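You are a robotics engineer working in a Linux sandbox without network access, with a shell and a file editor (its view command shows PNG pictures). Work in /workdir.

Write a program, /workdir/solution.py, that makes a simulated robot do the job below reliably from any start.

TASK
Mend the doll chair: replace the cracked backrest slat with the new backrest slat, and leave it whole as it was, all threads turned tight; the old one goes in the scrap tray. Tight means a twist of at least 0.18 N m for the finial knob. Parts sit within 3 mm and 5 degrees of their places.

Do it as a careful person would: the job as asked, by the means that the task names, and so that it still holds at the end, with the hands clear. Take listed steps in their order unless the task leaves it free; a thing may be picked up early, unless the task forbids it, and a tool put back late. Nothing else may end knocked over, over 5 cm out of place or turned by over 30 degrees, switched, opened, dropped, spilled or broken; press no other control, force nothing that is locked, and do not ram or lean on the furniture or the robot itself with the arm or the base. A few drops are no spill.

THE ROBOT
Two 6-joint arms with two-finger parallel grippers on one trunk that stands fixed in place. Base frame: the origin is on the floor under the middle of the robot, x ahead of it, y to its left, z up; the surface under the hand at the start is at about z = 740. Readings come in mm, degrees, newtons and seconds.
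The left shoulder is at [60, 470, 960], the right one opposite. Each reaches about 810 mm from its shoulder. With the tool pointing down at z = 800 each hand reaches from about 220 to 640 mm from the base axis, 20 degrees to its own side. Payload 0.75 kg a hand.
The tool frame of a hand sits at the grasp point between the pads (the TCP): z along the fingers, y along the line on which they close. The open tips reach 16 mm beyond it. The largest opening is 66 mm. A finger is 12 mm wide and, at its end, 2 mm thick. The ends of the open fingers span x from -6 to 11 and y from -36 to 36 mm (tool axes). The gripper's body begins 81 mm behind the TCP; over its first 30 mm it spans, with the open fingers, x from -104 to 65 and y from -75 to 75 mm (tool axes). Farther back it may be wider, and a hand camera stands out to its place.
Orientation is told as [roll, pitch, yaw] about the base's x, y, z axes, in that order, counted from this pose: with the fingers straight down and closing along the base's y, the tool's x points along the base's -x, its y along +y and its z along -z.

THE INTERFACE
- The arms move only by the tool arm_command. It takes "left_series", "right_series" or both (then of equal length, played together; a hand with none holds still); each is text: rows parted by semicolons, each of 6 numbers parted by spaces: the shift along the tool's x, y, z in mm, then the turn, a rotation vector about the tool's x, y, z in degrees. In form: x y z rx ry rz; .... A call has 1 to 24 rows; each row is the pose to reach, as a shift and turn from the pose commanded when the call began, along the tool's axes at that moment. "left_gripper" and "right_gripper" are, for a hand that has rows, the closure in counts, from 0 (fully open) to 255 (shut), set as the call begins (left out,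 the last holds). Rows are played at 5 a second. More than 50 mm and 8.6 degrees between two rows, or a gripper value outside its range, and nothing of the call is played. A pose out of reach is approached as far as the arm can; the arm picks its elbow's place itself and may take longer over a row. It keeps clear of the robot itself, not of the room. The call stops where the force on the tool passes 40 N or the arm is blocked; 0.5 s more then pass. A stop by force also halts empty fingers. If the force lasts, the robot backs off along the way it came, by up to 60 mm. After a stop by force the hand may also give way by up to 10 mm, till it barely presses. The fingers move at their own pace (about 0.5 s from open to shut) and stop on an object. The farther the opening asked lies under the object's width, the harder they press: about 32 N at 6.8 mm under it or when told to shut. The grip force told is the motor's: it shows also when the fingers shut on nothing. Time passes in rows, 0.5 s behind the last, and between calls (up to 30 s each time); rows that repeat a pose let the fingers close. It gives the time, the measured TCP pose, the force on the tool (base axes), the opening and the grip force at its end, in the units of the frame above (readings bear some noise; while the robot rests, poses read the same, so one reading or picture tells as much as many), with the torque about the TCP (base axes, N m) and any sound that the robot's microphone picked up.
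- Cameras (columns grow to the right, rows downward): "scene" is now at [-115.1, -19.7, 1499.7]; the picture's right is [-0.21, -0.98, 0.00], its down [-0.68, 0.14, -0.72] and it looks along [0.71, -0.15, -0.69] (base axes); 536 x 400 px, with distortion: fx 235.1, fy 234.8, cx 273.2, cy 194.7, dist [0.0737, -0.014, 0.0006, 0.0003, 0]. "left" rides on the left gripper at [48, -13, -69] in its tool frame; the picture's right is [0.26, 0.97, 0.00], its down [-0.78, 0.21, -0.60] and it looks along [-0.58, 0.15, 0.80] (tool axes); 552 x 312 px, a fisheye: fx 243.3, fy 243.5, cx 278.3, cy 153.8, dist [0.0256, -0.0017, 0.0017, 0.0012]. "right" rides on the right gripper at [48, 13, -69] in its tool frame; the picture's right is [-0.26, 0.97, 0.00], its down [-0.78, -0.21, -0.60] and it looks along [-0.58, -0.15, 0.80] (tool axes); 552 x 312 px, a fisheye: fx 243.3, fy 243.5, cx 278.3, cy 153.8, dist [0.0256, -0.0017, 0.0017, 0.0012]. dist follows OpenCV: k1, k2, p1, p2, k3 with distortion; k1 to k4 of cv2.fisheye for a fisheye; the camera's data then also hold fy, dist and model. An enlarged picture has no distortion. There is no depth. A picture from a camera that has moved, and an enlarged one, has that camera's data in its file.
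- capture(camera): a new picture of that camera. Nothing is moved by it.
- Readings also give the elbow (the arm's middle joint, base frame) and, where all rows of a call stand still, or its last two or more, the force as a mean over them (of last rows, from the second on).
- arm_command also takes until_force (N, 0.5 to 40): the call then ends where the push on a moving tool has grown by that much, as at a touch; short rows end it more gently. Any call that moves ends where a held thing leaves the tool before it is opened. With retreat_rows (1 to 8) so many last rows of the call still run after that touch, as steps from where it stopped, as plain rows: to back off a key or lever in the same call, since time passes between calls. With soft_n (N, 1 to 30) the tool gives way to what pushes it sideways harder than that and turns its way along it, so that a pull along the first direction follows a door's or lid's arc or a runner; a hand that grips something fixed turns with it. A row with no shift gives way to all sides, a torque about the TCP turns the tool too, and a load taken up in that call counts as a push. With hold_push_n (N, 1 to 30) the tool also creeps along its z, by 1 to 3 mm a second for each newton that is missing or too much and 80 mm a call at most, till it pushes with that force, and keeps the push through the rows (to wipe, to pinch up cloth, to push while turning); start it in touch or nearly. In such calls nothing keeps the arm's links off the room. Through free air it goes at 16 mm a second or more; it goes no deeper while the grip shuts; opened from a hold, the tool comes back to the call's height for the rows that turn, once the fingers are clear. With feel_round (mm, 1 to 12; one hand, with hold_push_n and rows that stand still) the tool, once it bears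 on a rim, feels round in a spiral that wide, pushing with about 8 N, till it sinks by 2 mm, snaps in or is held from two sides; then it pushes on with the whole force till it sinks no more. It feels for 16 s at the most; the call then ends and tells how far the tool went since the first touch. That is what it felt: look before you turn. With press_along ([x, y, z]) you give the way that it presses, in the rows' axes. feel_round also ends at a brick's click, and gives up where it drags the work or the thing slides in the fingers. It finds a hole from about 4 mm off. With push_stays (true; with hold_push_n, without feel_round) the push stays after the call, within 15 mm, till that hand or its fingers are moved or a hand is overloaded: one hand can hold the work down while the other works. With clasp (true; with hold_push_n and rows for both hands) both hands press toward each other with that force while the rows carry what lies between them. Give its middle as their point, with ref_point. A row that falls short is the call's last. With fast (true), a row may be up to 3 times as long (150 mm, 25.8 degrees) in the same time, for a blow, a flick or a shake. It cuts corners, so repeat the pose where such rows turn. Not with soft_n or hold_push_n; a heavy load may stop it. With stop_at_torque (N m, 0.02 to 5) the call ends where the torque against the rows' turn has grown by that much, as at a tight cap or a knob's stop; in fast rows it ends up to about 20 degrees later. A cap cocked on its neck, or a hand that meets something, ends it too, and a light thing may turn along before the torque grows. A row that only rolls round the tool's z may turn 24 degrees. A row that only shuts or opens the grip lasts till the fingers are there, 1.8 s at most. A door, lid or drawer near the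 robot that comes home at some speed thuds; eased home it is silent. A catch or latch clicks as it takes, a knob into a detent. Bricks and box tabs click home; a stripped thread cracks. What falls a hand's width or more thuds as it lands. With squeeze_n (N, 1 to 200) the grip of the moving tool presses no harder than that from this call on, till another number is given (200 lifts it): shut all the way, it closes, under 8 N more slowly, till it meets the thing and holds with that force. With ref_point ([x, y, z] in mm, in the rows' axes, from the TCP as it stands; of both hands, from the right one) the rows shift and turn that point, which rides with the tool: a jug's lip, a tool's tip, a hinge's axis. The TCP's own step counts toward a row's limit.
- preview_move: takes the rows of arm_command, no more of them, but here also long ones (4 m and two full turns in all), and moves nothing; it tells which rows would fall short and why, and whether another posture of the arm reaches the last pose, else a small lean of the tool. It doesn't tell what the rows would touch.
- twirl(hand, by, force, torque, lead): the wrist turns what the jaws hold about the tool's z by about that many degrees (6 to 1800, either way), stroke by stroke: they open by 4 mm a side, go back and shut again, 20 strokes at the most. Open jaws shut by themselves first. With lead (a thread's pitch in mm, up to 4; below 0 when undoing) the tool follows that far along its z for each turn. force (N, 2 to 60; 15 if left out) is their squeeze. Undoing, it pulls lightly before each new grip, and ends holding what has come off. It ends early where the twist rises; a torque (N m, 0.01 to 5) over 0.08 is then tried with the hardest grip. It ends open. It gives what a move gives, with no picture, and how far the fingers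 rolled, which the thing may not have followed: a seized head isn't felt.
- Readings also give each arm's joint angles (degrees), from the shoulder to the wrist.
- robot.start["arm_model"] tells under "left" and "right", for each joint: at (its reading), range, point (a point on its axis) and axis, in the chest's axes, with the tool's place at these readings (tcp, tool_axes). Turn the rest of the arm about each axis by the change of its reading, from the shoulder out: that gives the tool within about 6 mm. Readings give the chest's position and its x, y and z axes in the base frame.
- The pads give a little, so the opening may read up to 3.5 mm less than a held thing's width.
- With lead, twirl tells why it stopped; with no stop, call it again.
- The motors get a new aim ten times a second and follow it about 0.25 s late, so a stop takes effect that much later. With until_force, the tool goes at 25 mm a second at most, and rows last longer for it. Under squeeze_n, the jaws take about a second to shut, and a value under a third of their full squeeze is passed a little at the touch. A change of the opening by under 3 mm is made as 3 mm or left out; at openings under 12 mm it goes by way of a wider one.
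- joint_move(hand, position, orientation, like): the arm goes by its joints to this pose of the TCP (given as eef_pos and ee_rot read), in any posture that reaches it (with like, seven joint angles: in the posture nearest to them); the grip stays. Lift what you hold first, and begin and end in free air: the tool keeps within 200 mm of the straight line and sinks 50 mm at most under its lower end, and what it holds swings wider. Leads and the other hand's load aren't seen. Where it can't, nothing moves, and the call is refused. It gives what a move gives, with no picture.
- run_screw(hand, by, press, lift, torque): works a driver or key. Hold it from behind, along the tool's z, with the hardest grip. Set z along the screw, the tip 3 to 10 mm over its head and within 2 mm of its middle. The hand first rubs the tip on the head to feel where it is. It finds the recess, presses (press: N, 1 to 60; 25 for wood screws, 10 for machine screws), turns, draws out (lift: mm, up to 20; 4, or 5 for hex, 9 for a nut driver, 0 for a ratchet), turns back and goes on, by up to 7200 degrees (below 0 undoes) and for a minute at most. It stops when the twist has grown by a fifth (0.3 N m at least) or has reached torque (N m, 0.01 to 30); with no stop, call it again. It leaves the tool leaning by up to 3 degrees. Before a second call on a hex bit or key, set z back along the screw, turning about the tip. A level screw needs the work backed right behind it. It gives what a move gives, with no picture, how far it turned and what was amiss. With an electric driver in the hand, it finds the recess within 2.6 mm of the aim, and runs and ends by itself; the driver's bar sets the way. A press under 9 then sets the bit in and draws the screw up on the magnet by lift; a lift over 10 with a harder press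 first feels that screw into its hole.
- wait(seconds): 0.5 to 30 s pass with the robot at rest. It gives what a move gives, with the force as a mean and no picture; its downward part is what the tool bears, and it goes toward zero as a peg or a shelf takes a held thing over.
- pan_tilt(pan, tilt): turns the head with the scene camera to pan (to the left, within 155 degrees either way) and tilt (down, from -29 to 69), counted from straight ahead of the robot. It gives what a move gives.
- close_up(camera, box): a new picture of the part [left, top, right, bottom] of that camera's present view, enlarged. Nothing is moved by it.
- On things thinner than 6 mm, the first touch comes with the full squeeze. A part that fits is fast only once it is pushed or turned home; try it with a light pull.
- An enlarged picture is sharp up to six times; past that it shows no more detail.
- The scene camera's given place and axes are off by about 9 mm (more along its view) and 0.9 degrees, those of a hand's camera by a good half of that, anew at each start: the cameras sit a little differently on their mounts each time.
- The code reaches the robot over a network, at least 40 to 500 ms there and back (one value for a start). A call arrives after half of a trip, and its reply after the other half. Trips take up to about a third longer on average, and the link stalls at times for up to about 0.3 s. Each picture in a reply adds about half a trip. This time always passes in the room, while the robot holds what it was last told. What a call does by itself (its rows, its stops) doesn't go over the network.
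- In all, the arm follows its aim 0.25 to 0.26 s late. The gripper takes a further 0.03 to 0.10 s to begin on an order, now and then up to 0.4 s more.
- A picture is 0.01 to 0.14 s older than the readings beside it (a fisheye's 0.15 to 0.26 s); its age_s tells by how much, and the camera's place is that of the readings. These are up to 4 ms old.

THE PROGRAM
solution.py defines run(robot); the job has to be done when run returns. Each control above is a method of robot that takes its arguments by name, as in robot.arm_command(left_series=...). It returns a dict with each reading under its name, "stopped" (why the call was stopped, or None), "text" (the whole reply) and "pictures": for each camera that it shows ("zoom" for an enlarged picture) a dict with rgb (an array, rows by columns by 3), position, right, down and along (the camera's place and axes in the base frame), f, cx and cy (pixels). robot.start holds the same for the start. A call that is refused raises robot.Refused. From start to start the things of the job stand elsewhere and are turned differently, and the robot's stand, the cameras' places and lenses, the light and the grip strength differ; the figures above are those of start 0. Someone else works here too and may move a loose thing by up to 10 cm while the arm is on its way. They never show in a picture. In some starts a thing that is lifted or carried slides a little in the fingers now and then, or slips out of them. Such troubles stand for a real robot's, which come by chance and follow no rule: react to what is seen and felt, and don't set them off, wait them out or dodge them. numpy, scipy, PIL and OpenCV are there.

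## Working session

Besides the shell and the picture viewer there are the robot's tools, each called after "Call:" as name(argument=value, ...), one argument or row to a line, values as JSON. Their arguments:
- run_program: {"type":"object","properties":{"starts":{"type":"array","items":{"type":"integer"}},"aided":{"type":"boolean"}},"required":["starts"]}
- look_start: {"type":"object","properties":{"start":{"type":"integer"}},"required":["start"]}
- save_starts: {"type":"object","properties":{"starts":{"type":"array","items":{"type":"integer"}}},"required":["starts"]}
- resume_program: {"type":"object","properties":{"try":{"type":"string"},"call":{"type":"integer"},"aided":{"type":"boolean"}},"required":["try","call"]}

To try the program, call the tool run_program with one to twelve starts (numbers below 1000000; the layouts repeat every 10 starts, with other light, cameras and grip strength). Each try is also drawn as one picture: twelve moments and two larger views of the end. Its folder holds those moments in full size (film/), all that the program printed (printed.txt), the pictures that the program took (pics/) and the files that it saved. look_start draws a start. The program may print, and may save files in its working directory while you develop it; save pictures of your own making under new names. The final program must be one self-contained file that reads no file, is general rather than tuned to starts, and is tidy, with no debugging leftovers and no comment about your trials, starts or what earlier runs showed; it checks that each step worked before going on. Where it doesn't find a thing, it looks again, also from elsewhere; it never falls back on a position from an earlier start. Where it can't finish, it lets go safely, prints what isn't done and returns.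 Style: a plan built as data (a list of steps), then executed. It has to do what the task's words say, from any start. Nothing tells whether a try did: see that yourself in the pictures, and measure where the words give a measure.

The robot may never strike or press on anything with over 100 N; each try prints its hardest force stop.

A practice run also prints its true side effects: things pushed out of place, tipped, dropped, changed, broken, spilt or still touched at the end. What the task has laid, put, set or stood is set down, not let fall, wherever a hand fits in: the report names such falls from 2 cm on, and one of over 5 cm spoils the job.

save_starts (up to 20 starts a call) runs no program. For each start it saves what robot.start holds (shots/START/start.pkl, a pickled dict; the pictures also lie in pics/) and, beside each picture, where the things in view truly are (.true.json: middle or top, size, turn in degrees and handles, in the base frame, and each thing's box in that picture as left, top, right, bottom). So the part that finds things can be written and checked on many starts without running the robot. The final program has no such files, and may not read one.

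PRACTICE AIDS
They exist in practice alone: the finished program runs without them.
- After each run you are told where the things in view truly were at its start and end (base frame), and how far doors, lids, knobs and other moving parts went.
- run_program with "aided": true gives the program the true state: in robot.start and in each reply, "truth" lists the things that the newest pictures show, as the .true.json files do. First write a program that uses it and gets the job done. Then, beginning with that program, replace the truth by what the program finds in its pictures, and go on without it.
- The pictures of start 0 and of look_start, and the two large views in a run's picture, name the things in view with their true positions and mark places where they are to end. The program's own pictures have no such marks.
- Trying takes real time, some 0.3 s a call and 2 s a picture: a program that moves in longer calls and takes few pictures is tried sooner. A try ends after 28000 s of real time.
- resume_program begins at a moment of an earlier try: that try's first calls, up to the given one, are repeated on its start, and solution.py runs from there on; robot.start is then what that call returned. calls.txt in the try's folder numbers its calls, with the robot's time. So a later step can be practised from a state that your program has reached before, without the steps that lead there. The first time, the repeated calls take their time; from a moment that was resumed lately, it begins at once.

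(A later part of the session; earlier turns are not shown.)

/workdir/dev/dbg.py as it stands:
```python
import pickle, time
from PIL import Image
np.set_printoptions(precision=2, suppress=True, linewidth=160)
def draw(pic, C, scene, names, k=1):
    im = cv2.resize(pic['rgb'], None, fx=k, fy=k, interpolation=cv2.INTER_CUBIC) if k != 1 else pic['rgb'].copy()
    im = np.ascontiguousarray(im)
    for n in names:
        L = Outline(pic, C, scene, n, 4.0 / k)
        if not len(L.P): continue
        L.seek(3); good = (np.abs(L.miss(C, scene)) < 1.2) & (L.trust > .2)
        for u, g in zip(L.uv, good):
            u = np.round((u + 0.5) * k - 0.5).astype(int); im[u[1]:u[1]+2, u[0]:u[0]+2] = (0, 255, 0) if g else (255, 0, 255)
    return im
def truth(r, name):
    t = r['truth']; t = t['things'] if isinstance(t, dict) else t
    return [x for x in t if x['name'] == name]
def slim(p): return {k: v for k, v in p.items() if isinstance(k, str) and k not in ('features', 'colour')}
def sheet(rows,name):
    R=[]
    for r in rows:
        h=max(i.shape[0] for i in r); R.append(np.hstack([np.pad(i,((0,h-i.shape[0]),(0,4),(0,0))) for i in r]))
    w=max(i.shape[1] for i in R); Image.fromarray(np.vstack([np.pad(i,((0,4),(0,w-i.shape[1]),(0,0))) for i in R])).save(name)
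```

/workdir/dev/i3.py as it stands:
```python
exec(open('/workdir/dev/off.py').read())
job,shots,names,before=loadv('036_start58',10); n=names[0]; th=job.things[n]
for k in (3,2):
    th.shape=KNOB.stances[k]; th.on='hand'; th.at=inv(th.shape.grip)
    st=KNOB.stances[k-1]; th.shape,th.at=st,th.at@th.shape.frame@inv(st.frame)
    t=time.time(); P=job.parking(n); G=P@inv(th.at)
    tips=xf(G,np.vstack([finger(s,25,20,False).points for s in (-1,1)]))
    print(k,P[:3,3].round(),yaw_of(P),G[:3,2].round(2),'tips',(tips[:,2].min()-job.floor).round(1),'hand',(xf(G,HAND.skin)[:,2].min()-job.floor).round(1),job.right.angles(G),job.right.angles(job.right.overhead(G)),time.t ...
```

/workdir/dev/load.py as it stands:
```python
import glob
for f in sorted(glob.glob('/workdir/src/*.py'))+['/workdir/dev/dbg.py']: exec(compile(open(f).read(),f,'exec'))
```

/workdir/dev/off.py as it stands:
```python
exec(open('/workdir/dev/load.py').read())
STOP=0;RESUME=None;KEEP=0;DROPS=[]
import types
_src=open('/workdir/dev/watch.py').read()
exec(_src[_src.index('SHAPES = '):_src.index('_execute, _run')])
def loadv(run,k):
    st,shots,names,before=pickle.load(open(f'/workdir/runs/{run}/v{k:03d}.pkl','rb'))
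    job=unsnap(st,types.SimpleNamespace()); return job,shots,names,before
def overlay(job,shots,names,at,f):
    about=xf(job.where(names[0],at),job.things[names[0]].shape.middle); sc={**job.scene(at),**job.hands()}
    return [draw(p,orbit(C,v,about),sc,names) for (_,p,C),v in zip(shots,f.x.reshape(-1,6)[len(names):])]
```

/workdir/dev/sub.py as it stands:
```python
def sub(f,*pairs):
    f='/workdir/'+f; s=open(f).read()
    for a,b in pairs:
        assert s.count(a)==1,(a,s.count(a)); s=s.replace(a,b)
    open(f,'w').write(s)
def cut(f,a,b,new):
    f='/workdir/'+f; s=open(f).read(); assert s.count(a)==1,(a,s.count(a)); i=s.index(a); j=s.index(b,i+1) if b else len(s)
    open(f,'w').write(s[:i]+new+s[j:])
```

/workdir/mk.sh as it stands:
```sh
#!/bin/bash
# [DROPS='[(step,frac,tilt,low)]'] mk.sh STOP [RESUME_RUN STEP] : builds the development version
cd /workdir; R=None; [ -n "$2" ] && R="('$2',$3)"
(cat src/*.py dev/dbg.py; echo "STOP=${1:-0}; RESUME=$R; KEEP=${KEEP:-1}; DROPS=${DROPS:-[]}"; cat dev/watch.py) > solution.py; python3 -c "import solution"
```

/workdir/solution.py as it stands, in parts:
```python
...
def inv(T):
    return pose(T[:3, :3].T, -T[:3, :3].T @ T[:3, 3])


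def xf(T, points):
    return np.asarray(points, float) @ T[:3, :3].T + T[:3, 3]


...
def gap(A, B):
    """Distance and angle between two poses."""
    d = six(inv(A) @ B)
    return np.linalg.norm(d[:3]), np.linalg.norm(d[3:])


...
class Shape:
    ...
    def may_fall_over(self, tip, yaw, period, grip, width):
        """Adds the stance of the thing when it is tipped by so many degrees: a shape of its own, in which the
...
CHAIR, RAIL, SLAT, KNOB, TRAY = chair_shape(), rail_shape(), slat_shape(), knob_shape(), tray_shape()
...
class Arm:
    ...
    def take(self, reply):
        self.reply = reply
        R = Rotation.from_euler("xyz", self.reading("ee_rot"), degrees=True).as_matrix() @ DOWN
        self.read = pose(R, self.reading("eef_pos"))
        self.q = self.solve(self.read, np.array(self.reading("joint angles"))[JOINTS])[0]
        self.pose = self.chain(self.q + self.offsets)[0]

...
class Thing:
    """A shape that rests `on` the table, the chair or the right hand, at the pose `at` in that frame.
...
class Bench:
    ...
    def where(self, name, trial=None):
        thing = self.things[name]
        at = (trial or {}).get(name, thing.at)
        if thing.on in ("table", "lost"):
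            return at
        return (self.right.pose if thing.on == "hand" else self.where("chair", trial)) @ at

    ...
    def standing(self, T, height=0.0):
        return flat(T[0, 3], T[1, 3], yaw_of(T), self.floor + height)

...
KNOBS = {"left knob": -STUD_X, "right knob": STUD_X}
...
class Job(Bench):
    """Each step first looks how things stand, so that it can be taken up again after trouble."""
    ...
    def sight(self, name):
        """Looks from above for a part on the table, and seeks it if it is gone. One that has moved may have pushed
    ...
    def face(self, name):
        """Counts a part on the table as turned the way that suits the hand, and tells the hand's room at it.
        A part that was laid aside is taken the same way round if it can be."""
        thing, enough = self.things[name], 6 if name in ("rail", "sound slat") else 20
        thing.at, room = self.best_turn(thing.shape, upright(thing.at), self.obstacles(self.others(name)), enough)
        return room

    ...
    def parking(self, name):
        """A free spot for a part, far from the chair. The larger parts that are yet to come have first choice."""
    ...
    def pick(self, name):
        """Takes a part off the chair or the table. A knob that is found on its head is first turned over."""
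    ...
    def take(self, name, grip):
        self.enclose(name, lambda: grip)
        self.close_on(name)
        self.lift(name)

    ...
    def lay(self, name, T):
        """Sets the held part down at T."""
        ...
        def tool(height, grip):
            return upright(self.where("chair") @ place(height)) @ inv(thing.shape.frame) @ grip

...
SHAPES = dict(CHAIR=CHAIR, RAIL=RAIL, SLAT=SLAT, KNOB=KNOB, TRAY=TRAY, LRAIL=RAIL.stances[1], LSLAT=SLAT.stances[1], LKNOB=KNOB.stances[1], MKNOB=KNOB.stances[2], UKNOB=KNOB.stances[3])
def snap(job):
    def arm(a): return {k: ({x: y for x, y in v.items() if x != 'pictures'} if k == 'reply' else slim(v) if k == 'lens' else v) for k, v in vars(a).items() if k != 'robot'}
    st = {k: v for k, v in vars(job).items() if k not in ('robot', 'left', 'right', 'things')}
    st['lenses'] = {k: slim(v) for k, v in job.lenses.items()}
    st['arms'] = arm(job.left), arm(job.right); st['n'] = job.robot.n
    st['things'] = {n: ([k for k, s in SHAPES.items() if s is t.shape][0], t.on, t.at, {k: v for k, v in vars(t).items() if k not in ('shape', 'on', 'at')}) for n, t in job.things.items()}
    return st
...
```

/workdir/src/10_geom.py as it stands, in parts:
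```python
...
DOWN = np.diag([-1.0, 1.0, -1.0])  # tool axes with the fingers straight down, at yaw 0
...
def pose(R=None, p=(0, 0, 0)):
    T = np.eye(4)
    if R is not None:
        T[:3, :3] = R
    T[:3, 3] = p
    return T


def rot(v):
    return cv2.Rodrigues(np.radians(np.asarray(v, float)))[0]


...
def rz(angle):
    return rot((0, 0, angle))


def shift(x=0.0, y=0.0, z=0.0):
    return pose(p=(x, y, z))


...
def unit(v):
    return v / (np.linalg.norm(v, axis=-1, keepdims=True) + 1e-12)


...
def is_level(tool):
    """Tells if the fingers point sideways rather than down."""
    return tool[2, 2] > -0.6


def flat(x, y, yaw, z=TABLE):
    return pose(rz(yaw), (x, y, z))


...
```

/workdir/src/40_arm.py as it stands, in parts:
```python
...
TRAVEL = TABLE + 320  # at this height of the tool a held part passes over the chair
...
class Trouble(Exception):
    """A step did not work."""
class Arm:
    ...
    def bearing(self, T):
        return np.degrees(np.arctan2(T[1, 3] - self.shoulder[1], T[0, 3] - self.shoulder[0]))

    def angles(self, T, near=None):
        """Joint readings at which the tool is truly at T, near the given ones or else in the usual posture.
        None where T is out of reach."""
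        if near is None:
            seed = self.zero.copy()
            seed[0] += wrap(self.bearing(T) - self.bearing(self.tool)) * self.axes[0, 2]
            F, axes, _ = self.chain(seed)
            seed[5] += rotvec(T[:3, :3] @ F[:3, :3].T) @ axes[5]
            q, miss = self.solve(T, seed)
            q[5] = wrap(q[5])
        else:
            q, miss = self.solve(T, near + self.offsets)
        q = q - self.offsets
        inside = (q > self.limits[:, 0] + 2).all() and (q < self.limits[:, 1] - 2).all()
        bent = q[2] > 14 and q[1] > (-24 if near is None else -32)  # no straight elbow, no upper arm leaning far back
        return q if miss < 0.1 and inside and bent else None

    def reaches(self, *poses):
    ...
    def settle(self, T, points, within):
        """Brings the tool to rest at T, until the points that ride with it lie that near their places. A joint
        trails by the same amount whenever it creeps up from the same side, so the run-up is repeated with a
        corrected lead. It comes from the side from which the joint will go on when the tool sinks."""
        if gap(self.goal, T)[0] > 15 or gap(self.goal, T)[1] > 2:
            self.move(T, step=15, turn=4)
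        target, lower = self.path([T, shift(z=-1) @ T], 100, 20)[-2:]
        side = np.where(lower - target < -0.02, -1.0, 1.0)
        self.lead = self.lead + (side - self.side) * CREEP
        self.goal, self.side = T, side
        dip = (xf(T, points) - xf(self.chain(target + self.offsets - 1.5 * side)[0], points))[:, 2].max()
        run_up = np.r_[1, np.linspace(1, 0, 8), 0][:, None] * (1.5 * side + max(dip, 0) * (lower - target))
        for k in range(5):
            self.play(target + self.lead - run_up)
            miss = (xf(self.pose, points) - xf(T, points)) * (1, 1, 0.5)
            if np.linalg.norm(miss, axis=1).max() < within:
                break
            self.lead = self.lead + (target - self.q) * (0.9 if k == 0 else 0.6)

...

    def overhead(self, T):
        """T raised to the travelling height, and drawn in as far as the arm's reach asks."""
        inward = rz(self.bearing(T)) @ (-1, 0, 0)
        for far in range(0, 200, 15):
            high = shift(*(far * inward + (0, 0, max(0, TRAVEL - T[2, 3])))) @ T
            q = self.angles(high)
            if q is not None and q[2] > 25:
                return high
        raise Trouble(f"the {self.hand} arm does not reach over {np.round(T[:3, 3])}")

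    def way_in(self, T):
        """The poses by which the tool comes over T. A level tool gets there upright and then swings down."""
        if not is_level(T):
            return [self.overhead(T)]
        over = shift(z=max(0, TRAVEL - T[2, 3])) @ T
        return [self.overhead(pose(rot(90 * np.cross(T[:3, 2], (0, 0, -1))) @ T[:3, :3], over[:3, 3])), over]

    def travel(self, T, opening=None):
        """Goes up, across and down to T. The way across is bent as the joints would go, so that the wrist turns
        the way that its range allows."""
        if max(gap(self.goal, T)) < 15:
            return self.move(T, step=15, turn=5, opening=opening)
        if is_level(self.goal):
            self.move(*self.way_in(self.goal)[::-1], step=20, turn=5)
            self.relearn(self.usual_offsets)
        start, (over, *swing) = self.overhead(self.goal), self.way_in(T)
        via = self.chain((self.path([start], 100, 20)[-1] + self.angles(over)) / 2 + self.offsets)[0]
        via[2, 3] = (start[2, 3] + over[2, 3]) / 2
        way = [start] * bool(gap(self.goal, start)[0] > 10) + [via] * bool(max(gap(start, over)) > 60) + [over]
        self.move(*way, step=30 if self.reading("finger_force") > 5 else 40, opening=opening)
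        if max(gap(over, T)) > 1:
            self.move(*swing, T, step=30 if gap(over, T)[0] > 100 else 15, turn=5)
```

```bash
cd /workdir; cut -c1-220 runs/038_start58/dev.txt | head -90
```

```text
    search15 False no guesses
  v001 c357 t618 search140 FAIL | right knob r15/18 d[57.5 34.5 -0.1 0. -0. -0.7]
  v002 c359 t621 search380L160 FAIL | right knob s0/2 d[-8.1 -162.9  0.   0.   0.  79.7]
  v003 c361 t629 search260L160 FAIL | right knob r9/14 d[58.4 35.6  0.  -0.  0. 122.3]
  v004 c363 t636 search260L160 FAIL | right knob r6/11 d[-324.7 -251.5  -0.   0.  -0.  138. ]
  v005 c365 t642 search260L128 FAIL | right knob r7/17 d[-14.4 -252.  -0.   0.  -0.  -10.3]
  v006 c367 t650 search260 FAIL | right knob r8/18 d[-11.6 -252.9  -0.  -0.   0.  102.5]
  v007 c370 t664 search260 FAIL | right knob r12/12 d[58.1 32.9 -0.  0.  -0. -86.1]
could not put the right knob back: the right knob is nowhere to be seen
    sight left 0.93
    search15 False no guesses
  v008 c379 t688 search140 FAIL | right knob r23/24 d[58.2 34.7 -0.  0. -0. -0. ]
  v009 c381 t690 search380L160 FAIL | right knob s0/2 d[-10.7 -161.7  0.   0.   0.  79.7]
  v010 c383 t697 search260 FAIL | right knob r11/13 d[57.9 34.6 -0. -0.  0. -3.4]
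  v011 c385 t706 search260 FAIL | right knob r19/19 d[58.2 33.5 -0.1 0.  0. -9.1]
  v012 c387 t713 search260L160 FAIL | right knob r8/26 d[-9.9 -253.3  0.   0.  -0.  169.9]
  v013 c389 t721 search260L160 FAIL | right knob r11/21 d[-3.9 -168.5  0.  -0.   0. -177.6]
  v014 c392 t736 search260 FAIL | right knob r16/16 d[58.1 32.2 -0.1  0.  -0. -90.5]
could not put the right knob back: the right knob is nowhere to be seen
    sight left 0.93
    search15 False no guesses
  v015 c401 t766 search140 FAIL | right knob r15/17 d[59.2 34.1 0. -0.  0. -0.6]
  v016 c403 t768 search380L160 FAIL | right knob s0/2 d[-8.1 -162.9  0.   0.   0.  79.7]
  v017 c405 t776 search260 FAIL | right knob r15/16 d[57.9 34.  0.1 -0.1  0. -11.3]
  v018 c407 t784 search260 FAIL | right knob r12/12 d[58.  34.  -0.  0.  -0. -11.7]
  v019 c409 t791 search260L128 FAIL | right knob r7/15 d[-9.9 -251.  -0.   0.   0. -130.2]
  v020 c411 t799 search260L160 FAIL | right knob r10/22 d[-3.8 -168.7  -0.  -0.   0.  178.2]
  v021 c414 t814 search260 FAIL | right knob r16/17 d[58.3 32.6 -0.1  0.  -0. -81.8]
could not put the right knob back: the right knob is nowhere to be seen
    sight left 0.92
    search15 False no guesses
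  v022 c423 t844 search140 FAIL | right knob r24/25 d[58.3 34.4 -0.  0. -0. -0. ]
  v023 c425 t846 search380L160 FAIL | right knob s0/2 d[-10.7 -161.7  0.   0.   0.  79.7]
  v024 c427 t853 search260 FAIL | right knob r15/15 d[58.1 34.4 0.1 -0.1 0. -9.3]
  v025 c429 t862 search260 FAIL | right knob r16/16 d[58.  33.6 -0.1  0.  0. -12.3]
  v026 c431 t869 search260L160 FAIL | right knob r11/25 d[-8.3 -251.6  -0.   0.  -0.  167.1]
  v027 c433 t878 search260L160 FAIL | right knob r10/21 d[-4. -168.6  0.   0.   0. -176.4]
  v028 c436 t893 search260 FAIL | right knob r15/15 d[57.9 31.7 -0.  0.  -0. -97.4]
could not put the right knob back: the right knob is nowhere to be seen
    sight left 0.93
    search15 False no guesses
  v029 c445 t924 search140 FAIL | right knob r26/29 d[58.3 34.1 0.  0. -0.1 -0.1]
  v030 c447 t926 search380L160 FAIL | right knob s0/2 d[-8.1 -162.9  0.   0.   0.  79.7]
  v031 c449 t934 search260 FAIL | right knob r12/12 d[58.4 34.8  0.  -0.  -0. -14.5]
  v032 c451 t943 search260 FAIL | right knob r18/18 d[57.9 33.7 -0.  0.  0. -10.1]
  v033 c453 t950 search260L160 FAIL | right knob r9/25 d[-10. -252.  -0.   0.   0.  162.2]
  v034 c455 t958 search260L160 FAIL | right knob r6/14 d[-16.7 -254.4  0.   0.   0.  -7.6]
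  v035 c458 t974 search260 FAIL | right knob r15/15 d[58.2 32.4 -0.1  0.  0. -74.5]
could not put the right knob back: the right knob is nowhere to be seen
    sight left 0.92
    search15 False no guesses
  v036 c467 t1005 search140 FAIL | right knob r26/29 d[58.4 34.2 0.1 0. -0.1 -0.4]
  v037 c469 t1007 search380L160 FAIL | right knob s3/5 d[-12.4 -164.9  0.  -0.   0.  59.9]
  v038 c471 t1015 search260 FAIL | right knob r17/17 d[58.4 34.2 0.1 -0.1 0. 35.5]
  v039 c473 t1024 search260 FAIL | right knob r12/12 d[55.1 32.7 -0.1  0.  -0. -14.2]
  v040 c475 t1032 search260L160 FAIL | right knob r8/22 d[-15.3 -253.3  0.   0.  -0.1 166.1]
  v041 c477 t1040 search260L160 FAIL | right knob r11/22 d[-15.8 -254.2  0.  -0.   0.  172.4]
  v042 c480 t1056 search260 FAIL | right knob r17/17 d[58.4  32.5  -0.1  0.   0. -107.9]
could not put the right knob back: the right knob is nowhere to be seen
left undone ['put the right knob back', 'tighten the right knob', 'put the left knob back', 'tighten the left knob', 'put the chair back where it stood', 'clear the hands']
```

```bash
cd /workdir; for f in runs/0[0-3]*/dev.txt; do if grep -q -E "left the tool|has left the fingers" $f; then echo "$f: $(grep -E 'could not' $f | head -3 | cut -c1-90 | tr '\n' '|')"; fi; done; ls -d runs/* | wc -l; sed -n '330,345p' runs/038_start58/calls.txt | cut -c1-150;  sed -n '330,345p' runs/036_start58/calls.txt | cut -c1-150
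```

```text
runs/028_start25/dev.txt: could not lay the sound slat aside: the right arm was stopped: stopped in row 13 (right ha|could not see how things stand: the left arm does not reach [ 506. -446. 1023.]|could not lay the sound slat aside: the hand's camera does not recognise the sound slat|
runs/031_start26/dev.txt: could not fit the new slat: dev drop|could not fit the new slat: the chair or the new slat is not where it should be|could not fit the new slat: the chair or the new slat is not where it should be|
runs/032_start26/dev.txt: could not fit the new slat: dev drop|could not put the rail back: dev drop|could not put the right knob back: dev drop|
runs/033_start26/dev.txt: could not fit the new slat: the right arm was stopped: stopped in row 1 (right hand): the |could not fit the new slat: the hand's camera does not recognise the new slat|could not fit the new slat: the hand's camera does not recognise the new slat|
runs/034_start34/dev.txt: could not put the left knob back: the right arm was stopped: stopped in row 10 (right hand|
runs/034_start45/dev.txt: could not fit the new slat: the right arm was stopped: stopped in row 9 (right hand): the |
runs/035_start56/dev.txt: could not lay the sound slat aside: the right arm was stopped: stopped in row 7 (right han|could not put the rail back: the right arm was stopped: stopped in row 9 (right hand): the|
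runs/035_start58/dev.txt: could not put the right knob back: the right arm was stopped: stopped in row 9 (right hand|could not put the right knob back: the right hand was stopped: stopped in row 1 (right han|could not put the left knob back: the right arm was stopped: stopped in row 10 (right hand|
runs/036_start58/dev.txt: could not put the right knob back: the right arm was stopped: stopped in row 9 (right hand|could not put the right knob back: the right knob is not where it should be|could not put the right knob back: the right knob is not where it should be|
88
330 577.5 s arm_command
331 577.5 s close_up
332 580.1 s arm_command
333 582.7 s arm_command
334 585.3 s arm_command
335 586.6 s arm_command
336 589.0 s arm_command
337 594.5 s arm_command
338 596.0 s arm_command
339 597.2 s arm_command
340 598.8 s arm_command
341 603.3 s arm_command
342 604.7 s arm_command
343 604.7 s close_up
344 609.0 s arm_command
345 609.0 s close_up
330 577.5 s arm_command
331 577.5 s close_up
332 580.1 s arm_command
333 582.7 s arm_command
334 585.3 s arm_command
335 586.6 s arm_command
336 589.0 s arm_command
337 591.3 s arm_command
338 592.6 s arm_command
339 593.8 s arm_command
340 595.4 s arm_command
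341 599.9 s arm_command
342 601.3 s arm_command
343 601.3 s close_up
344 605.6 s arm_command
345 605.7 s close_up
```

View /workdir/runs/038_start58/film.png

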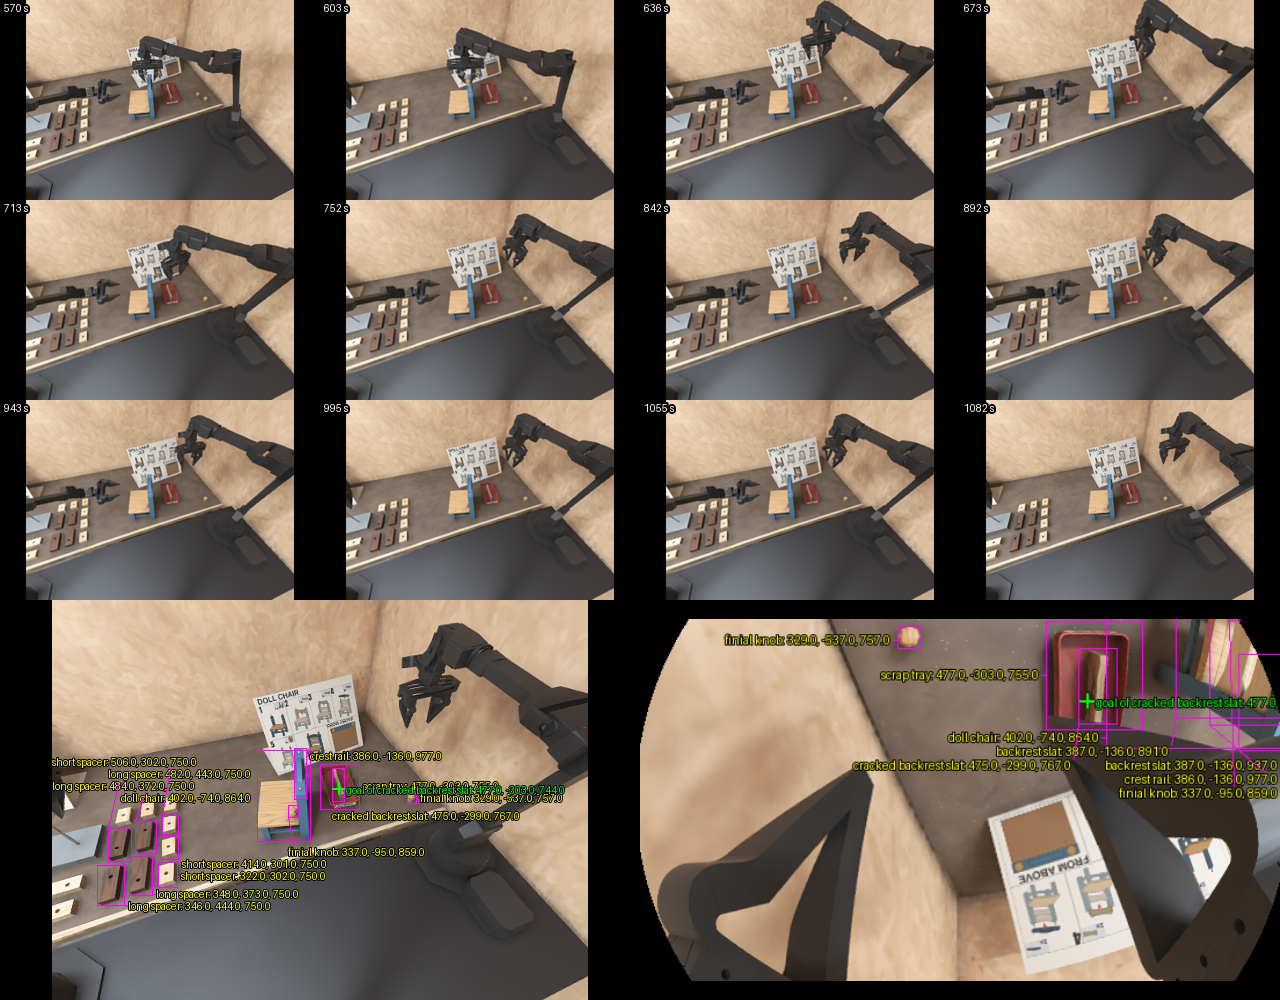

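```bash
cd /workdir; cat > dev/flip.py <<'EOF'

# ======== dev: puts the knob on its head before it is mounted
_mount = Job.mount; _flipped = []
def mount_(job, name):
    if name in KNOBS and not _flipped:
        _flipped.append(1); th = job.things[name]
        KNOB.may_fall_over(48, 90, 360, (0, 0, 22), 25.0); tmp = KNOB.stances.pop(); SHAPES['TMP'] = tmp
        def to(st):
            th.shape, th.at = st, th.at @ th.shape.frame @ inv(st.frame)
            try: job.lay(name, job.parking(name))
            except Trouble as e: print('DEV', e)
            if th.shape is tmp: th.shape = KNOB.stances[1]
            print('DEV laid; now tip', th.shape.tip)
        job.pick(name); to(tmp)
        for k in range(4):
            job.sight(name); job.face(name)
            if th.shape.tip == 160: break
            job.take(name, th.shape.grip); to(KNOB.stances[KNOB.stances.index(th.shape) + 1])
        job.things[name] = Thing(KNOB, 'lost', job.standing(job.where(name)))
        print('DEV flipped', job.robot.n); pickle.dump(snap(job), open('step99.pkl', 'wb'))
    return _mount(job, name)
Job.mount = mount_
EOF
./mk.sh 16 035_start58 14; cat dev/flip.py >> solution.py; python3 -c "import solution"
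```

```text
(no output)
```

Call:
resume_program(
  try="035_start58",
  call=326,
)

```text
start 58: the program ran to its end; ended at 868 s after 112 calls; force stops 0; side effects: doll finial1 is still touched; picture: runs/039_start58/film.png
truly, at the start (base frame, mm): doll chair middle [412.0, -93.0, 864.0], turned -107.0 degrees; backrest slat middle [309.0, -315.0, 763.0], turned -96.0 degrees; backrest slat middle [474.0, -112.0, 937.0], turned -107.0 degrees; crest rail middle [474.0, -112.0, 977.0], turned -107.0 degrees; finial knob middle [495.0, -40.0, 998.0], turned -107.0 degrees; finial knob middle [452.0, -183.0, 998.0], turned -107.0 degrees; cracked backrest slat middle [474.0, -112.0, 891.0], turned -107.0 degrees; doll scrap top [477.0, -303.0, 744.0], turned -98.0 degrees; long spacer middle [346.0, 444.0, 750.0], turned 1.0 degrees; long spacer middle [348.0, 373.0, 750.0], turned -180.0 degrees; scrap tray middle [477.0, -303.0, 755.0], turned -98.0 degrees; short spacer middle [322.0, 302.0, 750.0], turned 0.0 degrees; long spacer middle [482.0, 443.0, 750.0], turned 179.0 degrees
truly, at the end (base frame, mm): doll chair middle [402.0, -74.0, 864.0], turned 165.0 degrees; backrest slat middle [387.0, -136.0, 891.0], turned 166.0 degrees; backrest slat middle [387.0, -136.0, 937.0], turned 165.0 degrees; crest rail middle [386.0, -136.0, 977.0], turned 166.0 degrees; finial knob middle [329.0, -537.0, 757.0], turned 157.0 degrees; finial knob middle [366.0, -478.0, 1069.0], turned 113.0 degrees; cracked backrest slat middle [475.0, -299.0, 767.0], turned 172.0 degrees; doll scrap top [477.0, -303.0, 744.0], turned -98.0 degrees; long spacer middle [348.0, 373.0, 750.0], turned -180.0 degrees; short spacer middle [322.0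, 302.0, 750.0], turned 0.0 degrees; long spacer middle [346.0, 444.0, 750.0], turned 1.0 degrees; short spacer middle [414.0, 301.0, 750.0], turned 2.0 degrees; scrap tray middle [477.0, -303.0, 755.0], turned -98.0 degrees; long spacer middle [484.0, 372.0, 750.0], turned -1.0 degrees; long spacer middle [482.0, 443.0, 750.0], turned 179.0 degrees; short spacer middle [506.0, 302.0, 750.0], turned -1.0 degrees
steps 14
```

```bash
cd /workdir; cut -c1-220 runs/039_start58/dev.txt | head -90
```

```text
  v001 c328 t573 search15 ok | right knob r30/36 d[-0.2 -0.1 0.7 -0.2 0.  0.2]
  v002 c331 t577 look ok | right knob r67/76 d[0.9 -0.1 -0.5 -0.1 -0.1 -0.1]
     settle 2 [-0.1  0.3  0.1  0.   0.  -0. ];     sink [-0.4  1.1 -0.5 -0.   0.1  0.1] F [0.3, -0.2, 1.3]
DEV the right arm does not reach over [ 389. -482.  810.]
DEV laid; now tip 90
could not put the right knob back: the right arm does not reach over [ 395. -467.  746.]
  v003 c343 t602 lookL90 FAIL | right knob r7/59,s2/59 d[-5.6 0.1 -9.8 0. 10.4 -0. ]
could not see how things stand: there is no room on the table for the right knob
    sight left 0.94
    sight right 0.83
  v004 c351 t634 lookL90 FAIL | chair r18/18,s125/126,l105/118 d[-0.2 0.4 -0.1 -0.1 -0.1 -0.1] | right knob r8/52,s2/23,l9/45 d[1.  0.1 -7.4 -0. -14.2  0.1] rel[80.4 -16.3 284.2 118.9  17. -121.5]
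  v005 c355 t634 lookL90 FAIL | chair r18/18,s123/124,l106/115 d[0.3 -0.8 -0.2 -0.1 -0.1 -0. ] | right knob r4/52,s0/22,l13/47 d[5.1  0.2  2.1 -0.1 -33.8  0.4] rel[77.3 -17.5 284.4 107.8  35.1 -109.1]
could not put the right knob back: the chair or the right knob is not where it should be
  v006 c362 t655 lookL90 FAIL | right knob r7/59,s2/59 d[-5.7 0.1 -9.9 -0. 10.6 -0. ]
could not see how things stand: there is no room on the table for the right knob
    sight left 0.94
    sight right 0.85
  v007 c370 t686 lookL90 FAIL | chair r18/18,s127/128,l104/111 d[-0.1 0.3 0.6 -0. -0.1 -0.1] | right knob r13/54,s4/26,l9/41 d[-1.3 0.4 -6.8 -0. -5.2 0.4] rel[77.9 -18.  289.3 124.4  5.6 -125.5]
  v008 c374 t686 lookL90 FAIL | chair r18/18,s126/127,l103/113 d[-0.5 0.5 0. -0.1 -0.1 0. ] | right knob r12/55,s3/25,l5/35 d[-2.  0.1 -6.9 0. -3.2 -0.3] rel[78.4 -19.1 290.  124.7  3.4 -127.3]
could not put the right knob back: the chair or the right knob is not where it should be
  v009 c381 t707 lookL90 FAIL | right knob r7/59,s2/59 d[-5.7  0. -10.2  0.  10.5  0. ]
could not see how things stand: there is no room on the table for the right knob
    sight left 0.94
    sight right 0.85
  v010 c389 t737 lookL90 FAIL | chair r17/17,s125/126,l104/115 d[-0.1 0.7 0.6 -0.1 -0.2 -0.1] | right knob r11/54,s1/24,l9/39 d[1.  0.2 -6.3  0. -11.6 -0.3] rel[79.  -17.9 288.3 120.1  13. -122.5]
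  v011 c393 t737 lookL90 FAIL | chair r17/17,s125/127,l104/114 d[0.4 -0.6 -0.4 -0.1 -0.1 -0. ] | right knob r9/55,s4/29,l6/35 d[0.7 -0.5 -3.  0. -8.3 -0.2] rel[78.1 -20.9 290.2 121.9  9.5 -124.2]
could not put the right knob back: the chair or the right knob is not where it should be
  v012 c400 t758 lookL90 FAIL | right knob r7/59,s2/59 d[-5.7  0.1 -10.1  0.  10.6 -0. ]
could not see how things stand: there is no room on the table for the right knob
    sight left 0.94
    sight right 0.86
  v013 c408 t790 lookL90 FAIL | chair r18/18,s127/128,l104/115 d[-0.3 0.5 -0.4 -0.1 -0.2 -0.1] | right knob r8/54,s1/23,l10/37 d[4.5  0.2 -1.7  0.1 -29.3 -0.2] rel[77.2 -16.5 288.1 109.9  29.8 -112.3]
  v014 c412 t790 lookL90 FAIL | chair r18/18,s124/125,l105/118 d[-0.3 0.3 -0.9 -0.1 -0.2 0. ] | right knob r10/51,s3/27,l9/40 d[1.1  0.3 -4.  0. -12.  -0.3] rel[78.7 -20.3 288.5 119.7  13.4 -122.8]
could not put the right knob back: the chair or the right knob is not where it should be
  v015 c419 t812 lookL90 FAIL | right knob r7/58,s2/58 d[-4.2  0.1 -10.8  0.  10.  -0. ]
could not see how things stand: there is no room on the table for the right knob
    sight left 0.93
    sight right 0.91
  v016 c427 t846 lookL90 FAIL | chair r17/17,s127/128,l104/110 d[0.3 -0.4 0.1 -0. -0.1 -0.1] | right knob r6/53,s5/26,l10/33 d[2.2  0.8 -1.2  0. -20.3 -0.1] rel[76.1 -17.5 289.9 115.6  20.5 -117.2]
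  v017 c431 t846 lookL90 FAIL | chair r17/17,s127/128,l106/112 d[0.3 -0.5 -0.1 -0.1 -0.1 -0. ] | right knob r7/53,s6/27,l9/32 d[3.1  0.5 -0.7  0. -24.6 -0.2] rel[75.7 -16.6 290.5 113.1  24.5 -114.7]
could not put the right knob back: the chair or the right knob is not where it should be
  v018 c438 t867 lookL90 FAIL | right knob r7/59,s3/59 d[-5.4 -0.1 -9.1 0. 10.5 -0. ]
could not see how things stand: there is no room on the table for the right knob
left undone ['put the right knob back', 'tighten the right knob', 'put the left knob back', 'tighten the left knob', 'put the chair back where it stood', 'clear the hands']
```

```bash
cd /workdir; cat > /tmp/e.py <<'EOF'
exec(open('/workdir/dev/sub.py').read())
cut('src/40_arm.py','    def overhead(self, T):','    def travel(','''    def overhead(self, T):
        """T raised to the travelling height, and drawn in or turned upright as far as the arm's reach asks."""
        inward = rz(self.bearing(T)) @ (-1, 0, 0)
        for A, far in product((T, fingers_down(T)), range(0, 200, 15)):
            high = shift(*(far * inward + (0, 0, max(0, TRAVEL - T[2, 3])))) @ A
            q = self.angles(high)
            if q is not None and q[2] > 25:
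                return high
        raise Trouble(f"the {self.hand} arm does not reach over {np.round(T[:3, 3])}")

    def way_in(self, T):
        """The poses by which the tool comes over T. A level tool gets there upright and then swings down."""
        if not is_level(T):
            return [self.overhead(T)]
        over = shift(z=max(0, TRAVEL - T[2, 3])) @ T
        return [self.overhead(fingers_down(over)), over]

''')
sub('src/10_geom.py',('''def flat(x, y''','''def fingers_down(tool):
    """The tool's pose after the shortest turn that makes the fingers point straight down."""
    angle = np.degrees(np.arccos(np.clip(-tool[2, 2], -1, 1)))
    return pose(rot(angle * unit(np.cross(tool[:3, 2], (0, 0, -1)))) @ tool[:3, :3], tool[:3, 3])


def flat(x, y'''))
EOF
python3 /tmp/e.py; ./mk.sh 16 035_start58 14; cat dev/flip.py >> solution.py; python3 -c "import solution"
```

```text
(no output)
```

Call:
resume_program(
  try="035_start58",
  call=326,
)

```text
start 58: the program ran to its end; ended at 798 s after 131 calls; force stops 0; side effects: none; picture: runs/040_start58/film.png
truly, at the start (base frame, mm): doll chair middle [412.0, -93.0, 864.0], turned -107.0 degrees; backrest slat middle [309.0, -315.0, 763.0], turned -96.0 degrees; backrest slat middle [474.0, -112.0, 937.0], turned -107.0 degrees; crest rail middle [474.0, -112.0, 977.0], turned -107.0 degrees; finial knob middle [495.0, -40.0, 998.0], turned -107.0 degrees; finial knob middle [452.0, -183.0, 998.0], turned -107.0 degrees; cracked backrest slat middle [474.0, -112.0, 891.0], turned -107.0 degrees; doll scrap top [477.0, -303.0, 744.0], turned -98.0 degrees; long spacer middle [346.0, 444.0, 750.0], turned 1.0 degrees; long spacer middle [348.0, 373.0, 750.0], turned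 -180.0 degrees; scrap tray middle [477.0, -303.0, 755.0], turned -98.0 degrees; short spacer middle [322.0, 302.0, 750.0], turned 0.0 degrees; long spacer middle [482.0, 443.0, 750.0], turned 179.0 degrees
truly, at the end (base frame, mm): doll chair middle [401.0, -75.0, 864.0], turned 165.0 degrees; backrest slat middle [384.0, -136.0, 891.0], turned 165.0 degrees; backrest slat middle [384.0, -137.0, 937.0], turned 165.0 degrees; crest rail middle [384.0, -136.0, 977.0], turned 165.0 degrees; finial knob middle [329.0, -537.0, 757.0], turned 157.0 degrees; finial knob middle [312.0, -117.0, 998.0], turned 81.0 degrees; cracked backrest slat middle [475.0, -299.0, 767.0], turned 172.0 degrees; doll scrap top [477.0, -303.0, 744.0], turned -98.0 degrees; short spacer middle [414.0, 301.0, 750.0], turned 2.0 degrees; short spacer middle [506.0, 302.0, 750.0], turned -1.0 degrees; short spacer middle [322.0, 302.0, 750.0], turned 0.0 degrees; short spacer middle [596.0, 301.0, 750.0], turned -2.0 degrees; scrap tray middle [477.0, -303.0, 755.0], turned -98.0 degrees; long spacer middle [484.0, 372.0, 750.0], turned -1.0 degrees; long spacer middle [348.0, 373.0, 750.0], turned -180.0 degrees; short spacer middle [596.0, 372.0, 750.0], turned 1.0 degrees
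steps 16
```

```bash
cd /workdir; cut -c1-220 runs/040_start58/dev.txt | head -60
```

```text
  v001 c328 t573 search15 ok | right knob r29/36 d[-0. -0.  0.6 -0.2 0.2 0.2]
  v002 c331 t577 look ok | right knob r66/76 d[0.7 -0.4 -0.3 -0. -0.1 0. ]
     settle 2 [-0.6 -0.2  0.   0.3  0.  -0.1];     sink [ 0.   0.8 -0.2  0.3  0.1  0. ] F [0.4, -0.3, 0.4]
  v003 c341 t598 lookL48 ok | right knob r40/52 d[-0.3 -0.1 -0.2 -0. -0.3 -0.3]
could not put the right knob back: row 1 steps farther than a row can; nothing moved
  v004 c349 t611 lookL48 ok | right knob r46/53 d[-0.1 -0.1 -0.1 -0.  0. -0.2]
  v005 c353 t616 lookL48 ok | right knob r40/53 d[0.  0.  0.1 -0.  0.1 -0. ]
could not see how things stand: row 1 steps farther than a row can; nothing moved
    sight left 0.91
  v006 c363 t635 lookL48 ok | chair r37/50,s132/138,l105/106 d[1.9 -1.8 -0.1 -0.3 -0.1 0.1] | right knob r26/47,s20/24 d[-1. -0.5 -1.4 0. -1.1 -0.1] rel[26.5 -39.9 346.4 -26.1 -41.9 -90.7]
could not put the right knob back: row 1 steps farther than a row can; nothing moved
  v007 c372 t655 lookL48 ok | right knob r44/55,s35/50 d[-1.8 -0. -1.1 0.3 1.9 -1.6]
could not see how things stand: the right arm does not reach [ 385. -482.  813.]
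    sight left 0.93
  v008 c381 t673 lookL48 ok | chair r35/66,s124/131,l99/99 d[2.1 -0.1 1. -0.1 -0.1 -0.1] | right knob r28/45,s20/22,l31/35 d[-1.1 -0.6 -0.6 0.1 0.1 -0.5] rel[73.4 -16.5 277.6 -38.9 -40.5 -83.8]
     settle 4 [-0.1  0.2  1.3  0.2 -0.   0. ];     sink [-0.6  0.1  1.2  0.2 -0.   0.1] F [0.9, 1.0, 2.0]
  v009 c389 t686 lookL48 ok | chair r60/71,s105/125,l100/101 d[-0.3 0.6 -0.6 0.  0.  0.1] | right knob r49/54,s9/10,l25/34 d[0.6 0.1 0.2 0.1 -0.9 -0.8] rel[76.  -0.9 255.2 -1.  -0.7 -0.5]
     sink [-1.   0.8  1.4  0.2 -0.   0.2] F [2.0, 1.1, 3.7]
  v010 c393 t688 lookL48 ok | chair r66/66,s103/125,l98/100 d[1.3 -0.9 0.2 -0.1 0. -0.5] | right knob r48/55,s10/11,l28/33 d[-0.5 -0.1 -0.2 0.  0.8 0. ] rel[75.1  0.2 246.9 -0.1 -0.7  0.2]
 r90:T0.11,o24.8  v011 c399 t705 lookL48 ok | right knob r39/77 d[0.5 -2.5 -1.8 0.1 -0.8 0.8] ecc[-0.1 2.3 12. ]
 r315:T0.12,o24.8  v012 c404 t713 look ok | chair r60/60,s121/136 d[0.6 1.9 -1.1 0. -0.1 -1.1] | right knob r49/56,s20/20 d[0.5 -0.2 1.1 -0. -0.3 1. ] rel[74.8 -0.5 246.9 -0.3 -0.2 -86.6]

== step 15 call 404 t 713 real 216 done: put the right knob back
  v013 c408 t718 look ok | chair r63/63,s127/147 d[-0.7 -0.2 0. -0.1 0.1 0. ] | right knob r56/70,s26/26 d[-0.3 0.5 0.  0.3 0.2 -0.3] rel[75.3 -0.2 246.9  0.1 -0.3 -86.9]
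     settle 2 [-0.6  0.2  0.2 -0.  -0.1  0. ];     sink [-0.7  0.7  0.2 -0.  -0.1  0. ] F [0.3, 0.2, 1.3]
  v014 c414 t730 look ok | right knob r60/72 d[0.8 -0.7 1.1 -0.1 -0.2 4.3] ecc[0.7 0.7 6.5]
 r315:T0.09,o24.8  v015 c417 t739 look ok | right knob r61/72 d[0.4 0.9 0.7 -0.1 -0.3 4.7] ecc[0.4 -1.  6.7]
 r315:T0.1,o24.8  v016 c420 t747 look ok | right knob r63/70 d[0.6 0.2 1. -0.1 -0.2 2.6] ecc[0.7 -0.3 7.1]
 r315:T0.0,o24.8  v017 c423 t756 look ok | right knob r65/72 d[0.2 0.5 0.9 0.1 -0.3 5.8] ecc[0.2 -0.6 7.8]
 r315:T0.01,o24.8  v018 c426 t764 look ok | right knob r65/72 d[0.2 0.3 1. -0. -0.3 5.7] ecc[0.1 -0.4 8.4]
 r315:T0.07,o24.8  v019 c429 t772 look ok | right knob r64/72 d[-0.1 0.2 1. -0.1 -0.  6.1] ecc[-0. -0.4 9.1]
 r90:T0.09,o24.8  v020 c432 t776 look ok | right knob r64/72 d[-0.1 -0.1 1. -0. -0.4 6.5] ecc[-0.1 -0.  9.5]
 r3:T0.09 r3:T0.05 r15:T0.05 r15:T0.08 r15:T0.11 r15:T0.08 r15:T0.09 r15:T0.19 r3:T0.2 r3:T0.27 r3:T0.26 r3:T0.28 r3:T0.36 r2:T0.34    sight left 0.86
  v021 c454 t798 look ok | chair r89/92,s128/145,l83/86 d[0.1 -0.1 0.1 0.1 0.  0.9] | right knob r35/47,s23/25,l36/42 d[0.  0.4 0.5 -0.2 -0.8 3.1] rel[74.7 -0.1 241.5  0.7 -0.7 119.7]

== step 16 call 454 t 798 real 379 
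```

```bash
cd /workdir; python3 - <<'EOF'
exec(open('/workdir/dev/load.py').read())
log=pickle.load(open('runs/040_start58/log.pkl','rb'))
for n,name,kw,r in log:
    if 337<=n<=356 and name=='arm_command':
        s=kw.get('right_series',''); print(n,len(s.split(';')),s.split(';')[0],'|',s.split(';')[-1],r['right_eef_pos'],r['right_joint angles'])
EOF
```

```text
337 24 -2.798 0.313 -34.305 -0.000 -0.773 -0.068 |  16.897 31.569 -268.563 -0.087 -0.207 -90.899 [380.1, -477.1, 1059.1] [-2.3, -6.4, 0.0, 97.5, 1.6, 90.4, -91.1]
338 1 1.691 -2.210 0.553 -0.121 -0.020 0.601 | 1.691 -2.210 0.553 -0.121 -0.020 0.601 [380.0, -476.9, 1059.1] [-2.3, -6.4, 0.0, 97.5, 1.6, 90.4, -91.2]
339 12 0.909 1.150 24.975 5.028 -0.397 0.109 |  8.590 -8.349 253.424 47.856 0.081 0.488 [380.9, -480.0, 864.1] [-2.9, -6.9, 0.0, 149.3, 35.9, 2.9, -125.6]
342 5 2.864 7.737 10.154 0.170 0.390 0.064 |  1.034 25.191 23.698 0.269 -0.111 -0.299 [380.1, -480.9, 860.4] [-2.9, -6.3, 0.0, 149.6, 42.0, 2.2, -131.6]
343 10 3.695 5.305 -5.663 -1.349 0.053 1.340 |  -0.678 -1.183 2.523 0.150 -0.000 -0.152 [376.6, -481.0, 855.9] [-2.7, -5.7, 0.0, 150.1, 43.8, 1.6, -132.9]
344 23 2.700 -11.398 -11.009 -0.886 0.956 -0.049 |  -4.699 -114.685 -170.596 -35.658 0.646 -0.223 [376.8, -480.5, 856.0] [-2.7, -5.7, 0.0, 150.1, 43.9, 1.8, -133.1]
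345 1  |  [377.8, -480.8, 856.7] [-2.7, -5.7, 0.0, 149.9, 42.7, 1.8, -132.5]
346 16 -2.085 0.986 -6.299 0.764 -0.057 6.283 |  -4.402 12.594 -19.562 0.006 0.025 88.143 [356.2, -475.5, 865.4] [-1.7, -11.7, 0.0, 153.4, 13.5, 4.0, -14.2]
350 16 -1.981 -0.374 5.586 -0.021 0.648 -6.715 |  -18.201 -0.985 19.441 -0.002 -0.005 -90.357 [385.1, -477.7, 859.6] [-1.7, -5.2, 0.0, 148.1, 9.2, 2.9, -100.3]
351 12 0.892 1.156 24.956 5.059 -0.393 0.108 |  8.725 -8.308 253.191 48.122 0.127 0.481 [386.9, -478.0, 860.9] [-1.6, -5.2, 0.0, 148.1, 9.8, 2.4, -100.3]
354 5 0.863 7.740 10.316 0.045 0.205 -0.115 |  0.821 25.158 24.042 -0.090 0.087 -0.127 [388.8, -478.2, 859.7] [-1.6, -4.6, 0.0, 148.1, 10.9, 1.3, -101.5]
355 10 3.680 5.339 -5.675 -1.349 0.054 1.338 |  -0.666 -1.194 2.523 0.150 -0.000 -0.152 [386.3, -478.7, 855.0] [-1.6, -4.0, 0.0, 148.7, 15.1, 0.2, -106.2]
356 1  |  [387.0, -478.7, 855.6] [-1.5, -4.0, 0.0, 148.6, 15.1, 0.2, -106.2]
```

```bash
cd /workdir; cat > dev/i4.py <<'EOF'
exec(open('/workdir/dev/off.py').read())
job,shots,names,before=loadv('036_start58',10)
a=job.right
print(a.limits)
for r in (200,230,270,300,350,400,450,500,550,600):
    print(r,[None if q is None else q[[1,2,4]].round().tolist() for z in (760,806) for q in [a.angles(pose(DOWN,(a.shoulder[0]+r,a.shoulder[1],z)))]])
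import glob
for f in ['runs/033_start26','runs/032_start26','runs/035_start56','runs/034_start34']:
    log=pickle.load(open(f+'/log.pkl','rb'))
    q=np.array([r['right_joint angles'] for n,name,kw,r in log if 'right_joint angles' in r]); l=np.array([r['left_joint angles'] for n,name,kw,r in log if 'left_joint angles' in r])
    print(f,q[:,5].min(),q[:,5].max(),l[:,5].min())
EOF
python3 dev/i4.py
```

```text
[[-175.  175.]
 [-104.   70.]
 [   2.  178.]
 [-175.  175.]
 [-105.  126.]
 [-175.  175.]]
200 [[9.0, 153.0, 19.0], [-3.0, 152.0, 33.0]]
230 [[12.0, 147.0, 23.0], [1.0, 146.0, 34.0]]
270 [[16.0, 139.0, 27.0], [7.0, 138.0, 37.0]]
300 [[19.0, 132.0, 30.0], [11.0, 131.0, 39.0]]
350 [[25.0, 121.0, 36.0], [17.0, 120.0, 44.0]]
400 [[30.0, 109.0, 42.0], [24.0, 108.0, 49.0]]
450 [[37.0, 96.0, 49.0], [31.0, 95.0, 55.0]]
500 [[45.0, 80.0, 57.0], [40.0, 80.0, 62.0]]
550 [[54.0, 61.0, 67.0], [50.0, 60.0, 72.0]]
600 [None, [68.0, 25.0, 89.0]]
runs/033_start26 30.9 102.3 82.0
runs/032_start26 30.8 110.4 58.5
runs/035_start56 25.4 109.4 56.8
runs/034_start34 27.3 108.7 55.5
```

```bash
cd /workdir; cat > /tmp/e.py <<'EOF'
exec(open('/workdir/dev/sub.py').read())
sub('src/40_arm.py',
('''        bent = q[2] > 14 and q[1] > (-24 if near is None else -32)  # no straight elbow, no upper arm leaning far back
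        return q if miss < 0.1 and inside and bent else None
''','''        spare = 8 * (near is None)  # the ways to and from a pose need some more room than the pose itself
        bent = q[2] > 14 and q[4] > 8 + spare and q[1] > spare - 32  # no straight elbow or wrist, no leaning far back
        return q if miss < 0.1 and inside and bent else None
'''),
('''            miss = (xf(self.pose, points) - xf(T, points)) * (1, 1, 0.5)
''','''            if gap(self.pose, T)[0] > 20:
                raise Trouble(f"the {self.hand} arm does not get to {np.round(T[:3, 3])}")
            miss = (xf(self.pose, points) - xf(T, points)) * (1, 1, 0.5)
'''))
EOF
python3 /tmp/e.py; awk 'length>120{print FILENAME": "FNR}' src/*.py; python3 dev/i3.py; ./mk.sh 16 035_start58 14; cat dev/flip.py >> solution.py; python3 -c "import solution"
```

```text
3 [ 335. -450.  739.] 90.0 [ 0.    0.53 -0.85] tips 4.0 hand 4.0 [-18.35  24.72 134.04  48.19  44.79  31.27] [-18.35 -13.01 110.04  31.14  95.2   71.75] 1.7093288898468018
2 [ 305. -345.  739.] 90.0 [ 0.    0.62 -0.79] tips 2.6 hand 2.6 [ -0.78  24.9  142.94  74.99  41.42  20.31] [ -0.77 -21.24 119.76  39.14  85.42  85.17] 2.2237086296081543
```

Call:
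resume_program(
  try="035_start58",
  call=326,
)

```text
start 58: the program ran to its end; ended at 616 s after 23 calls; force stops 0; side effects: doll finial1 is still touched; picture: runs/041_start58/film.png
truly, at the start (base frame, mm): doll chair middle [412.0, -93.0, 864.0], turned -107.0 degrees; backrest slat middle [309.0, -315.0, 763.0], turned -96.0 degrees; backrest slat middle [474.0, -112.0, 937.0], turned -107.0 degrees; crest rail middle [474.0, -112.0, 977.0], turned -107.0 degrees; finial knob middle [495.0, -40.0, 998.0], turned -107.0 degrees; finial knob middle [452.0, -183.0, 998.0], turned -107.0 degrees; cracked backrest slat middle [474.0, -112.0, 891.0], turned -107.0 degrees; doll scrap top [477.0, -303.0, 744.0], turned -98.0 degrees; long spacer middle [346.0, 444.0, 750.0], turned 1.0 degrees; long spacer middle [348.0, 373.0, 750.0], turned -180.0 degrees; scrap tray middle [477.0, -303.0, 755.0], turned -98.0 degrees; short spacer middle [322.0, 302.0, 750.0], turned 0.0 degrees; long spacer middle [482.0, 443.0, 750.0], turned 179.0 degrees
truly, at the end (base frame, mm): doll chair middle [402.0, -74.0, 864.0], turned 165.0 degrees; backrest slat middle [387.0, -136.0, 891.0], turned 166.0 degrees; backrest slat middle [387.0, -136.0, 937.0], turned 165.0 degrees; crest rail middle [386.0, -136.0, 977.0], turned 166.0 degrees; finial knob middle [329.0, -537.0, 757.0], turned 157.0 degrees; finial knob middle [289.0, -472.0, 828.0], turned 98.0 degrees; cracked backrest slat middle [475.0, -299.0, 767.0], turned 172.0 degrees; doll scrap top [477.0, -303.0, 744.0], turned -98.0 degrees; scrap tray middle [477.0, -303.0, 755.0], turned -98.0 degrees; short spacer middle [414.0, 301.0, 750.0], turned 2.0 degrees; short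 spacer middle [506.0, 302.0, 750.0], turned -1.0 degrees; short spacer middle [322.0, 302.0, 750.0], turned 0.0 degrees; short spacer middle [596.0, 301.0, 750.0], turned -2.0 degrees; long spacer middle [484.0, 372.0, 750.0], turned -1.0 degrees; long spacer middle [348.0, 373.0, 750.0], turned -180.0 degrees; short spacer middle [596.0, 372.0, 750.0], turned 1.0 degrees
steps 14
```

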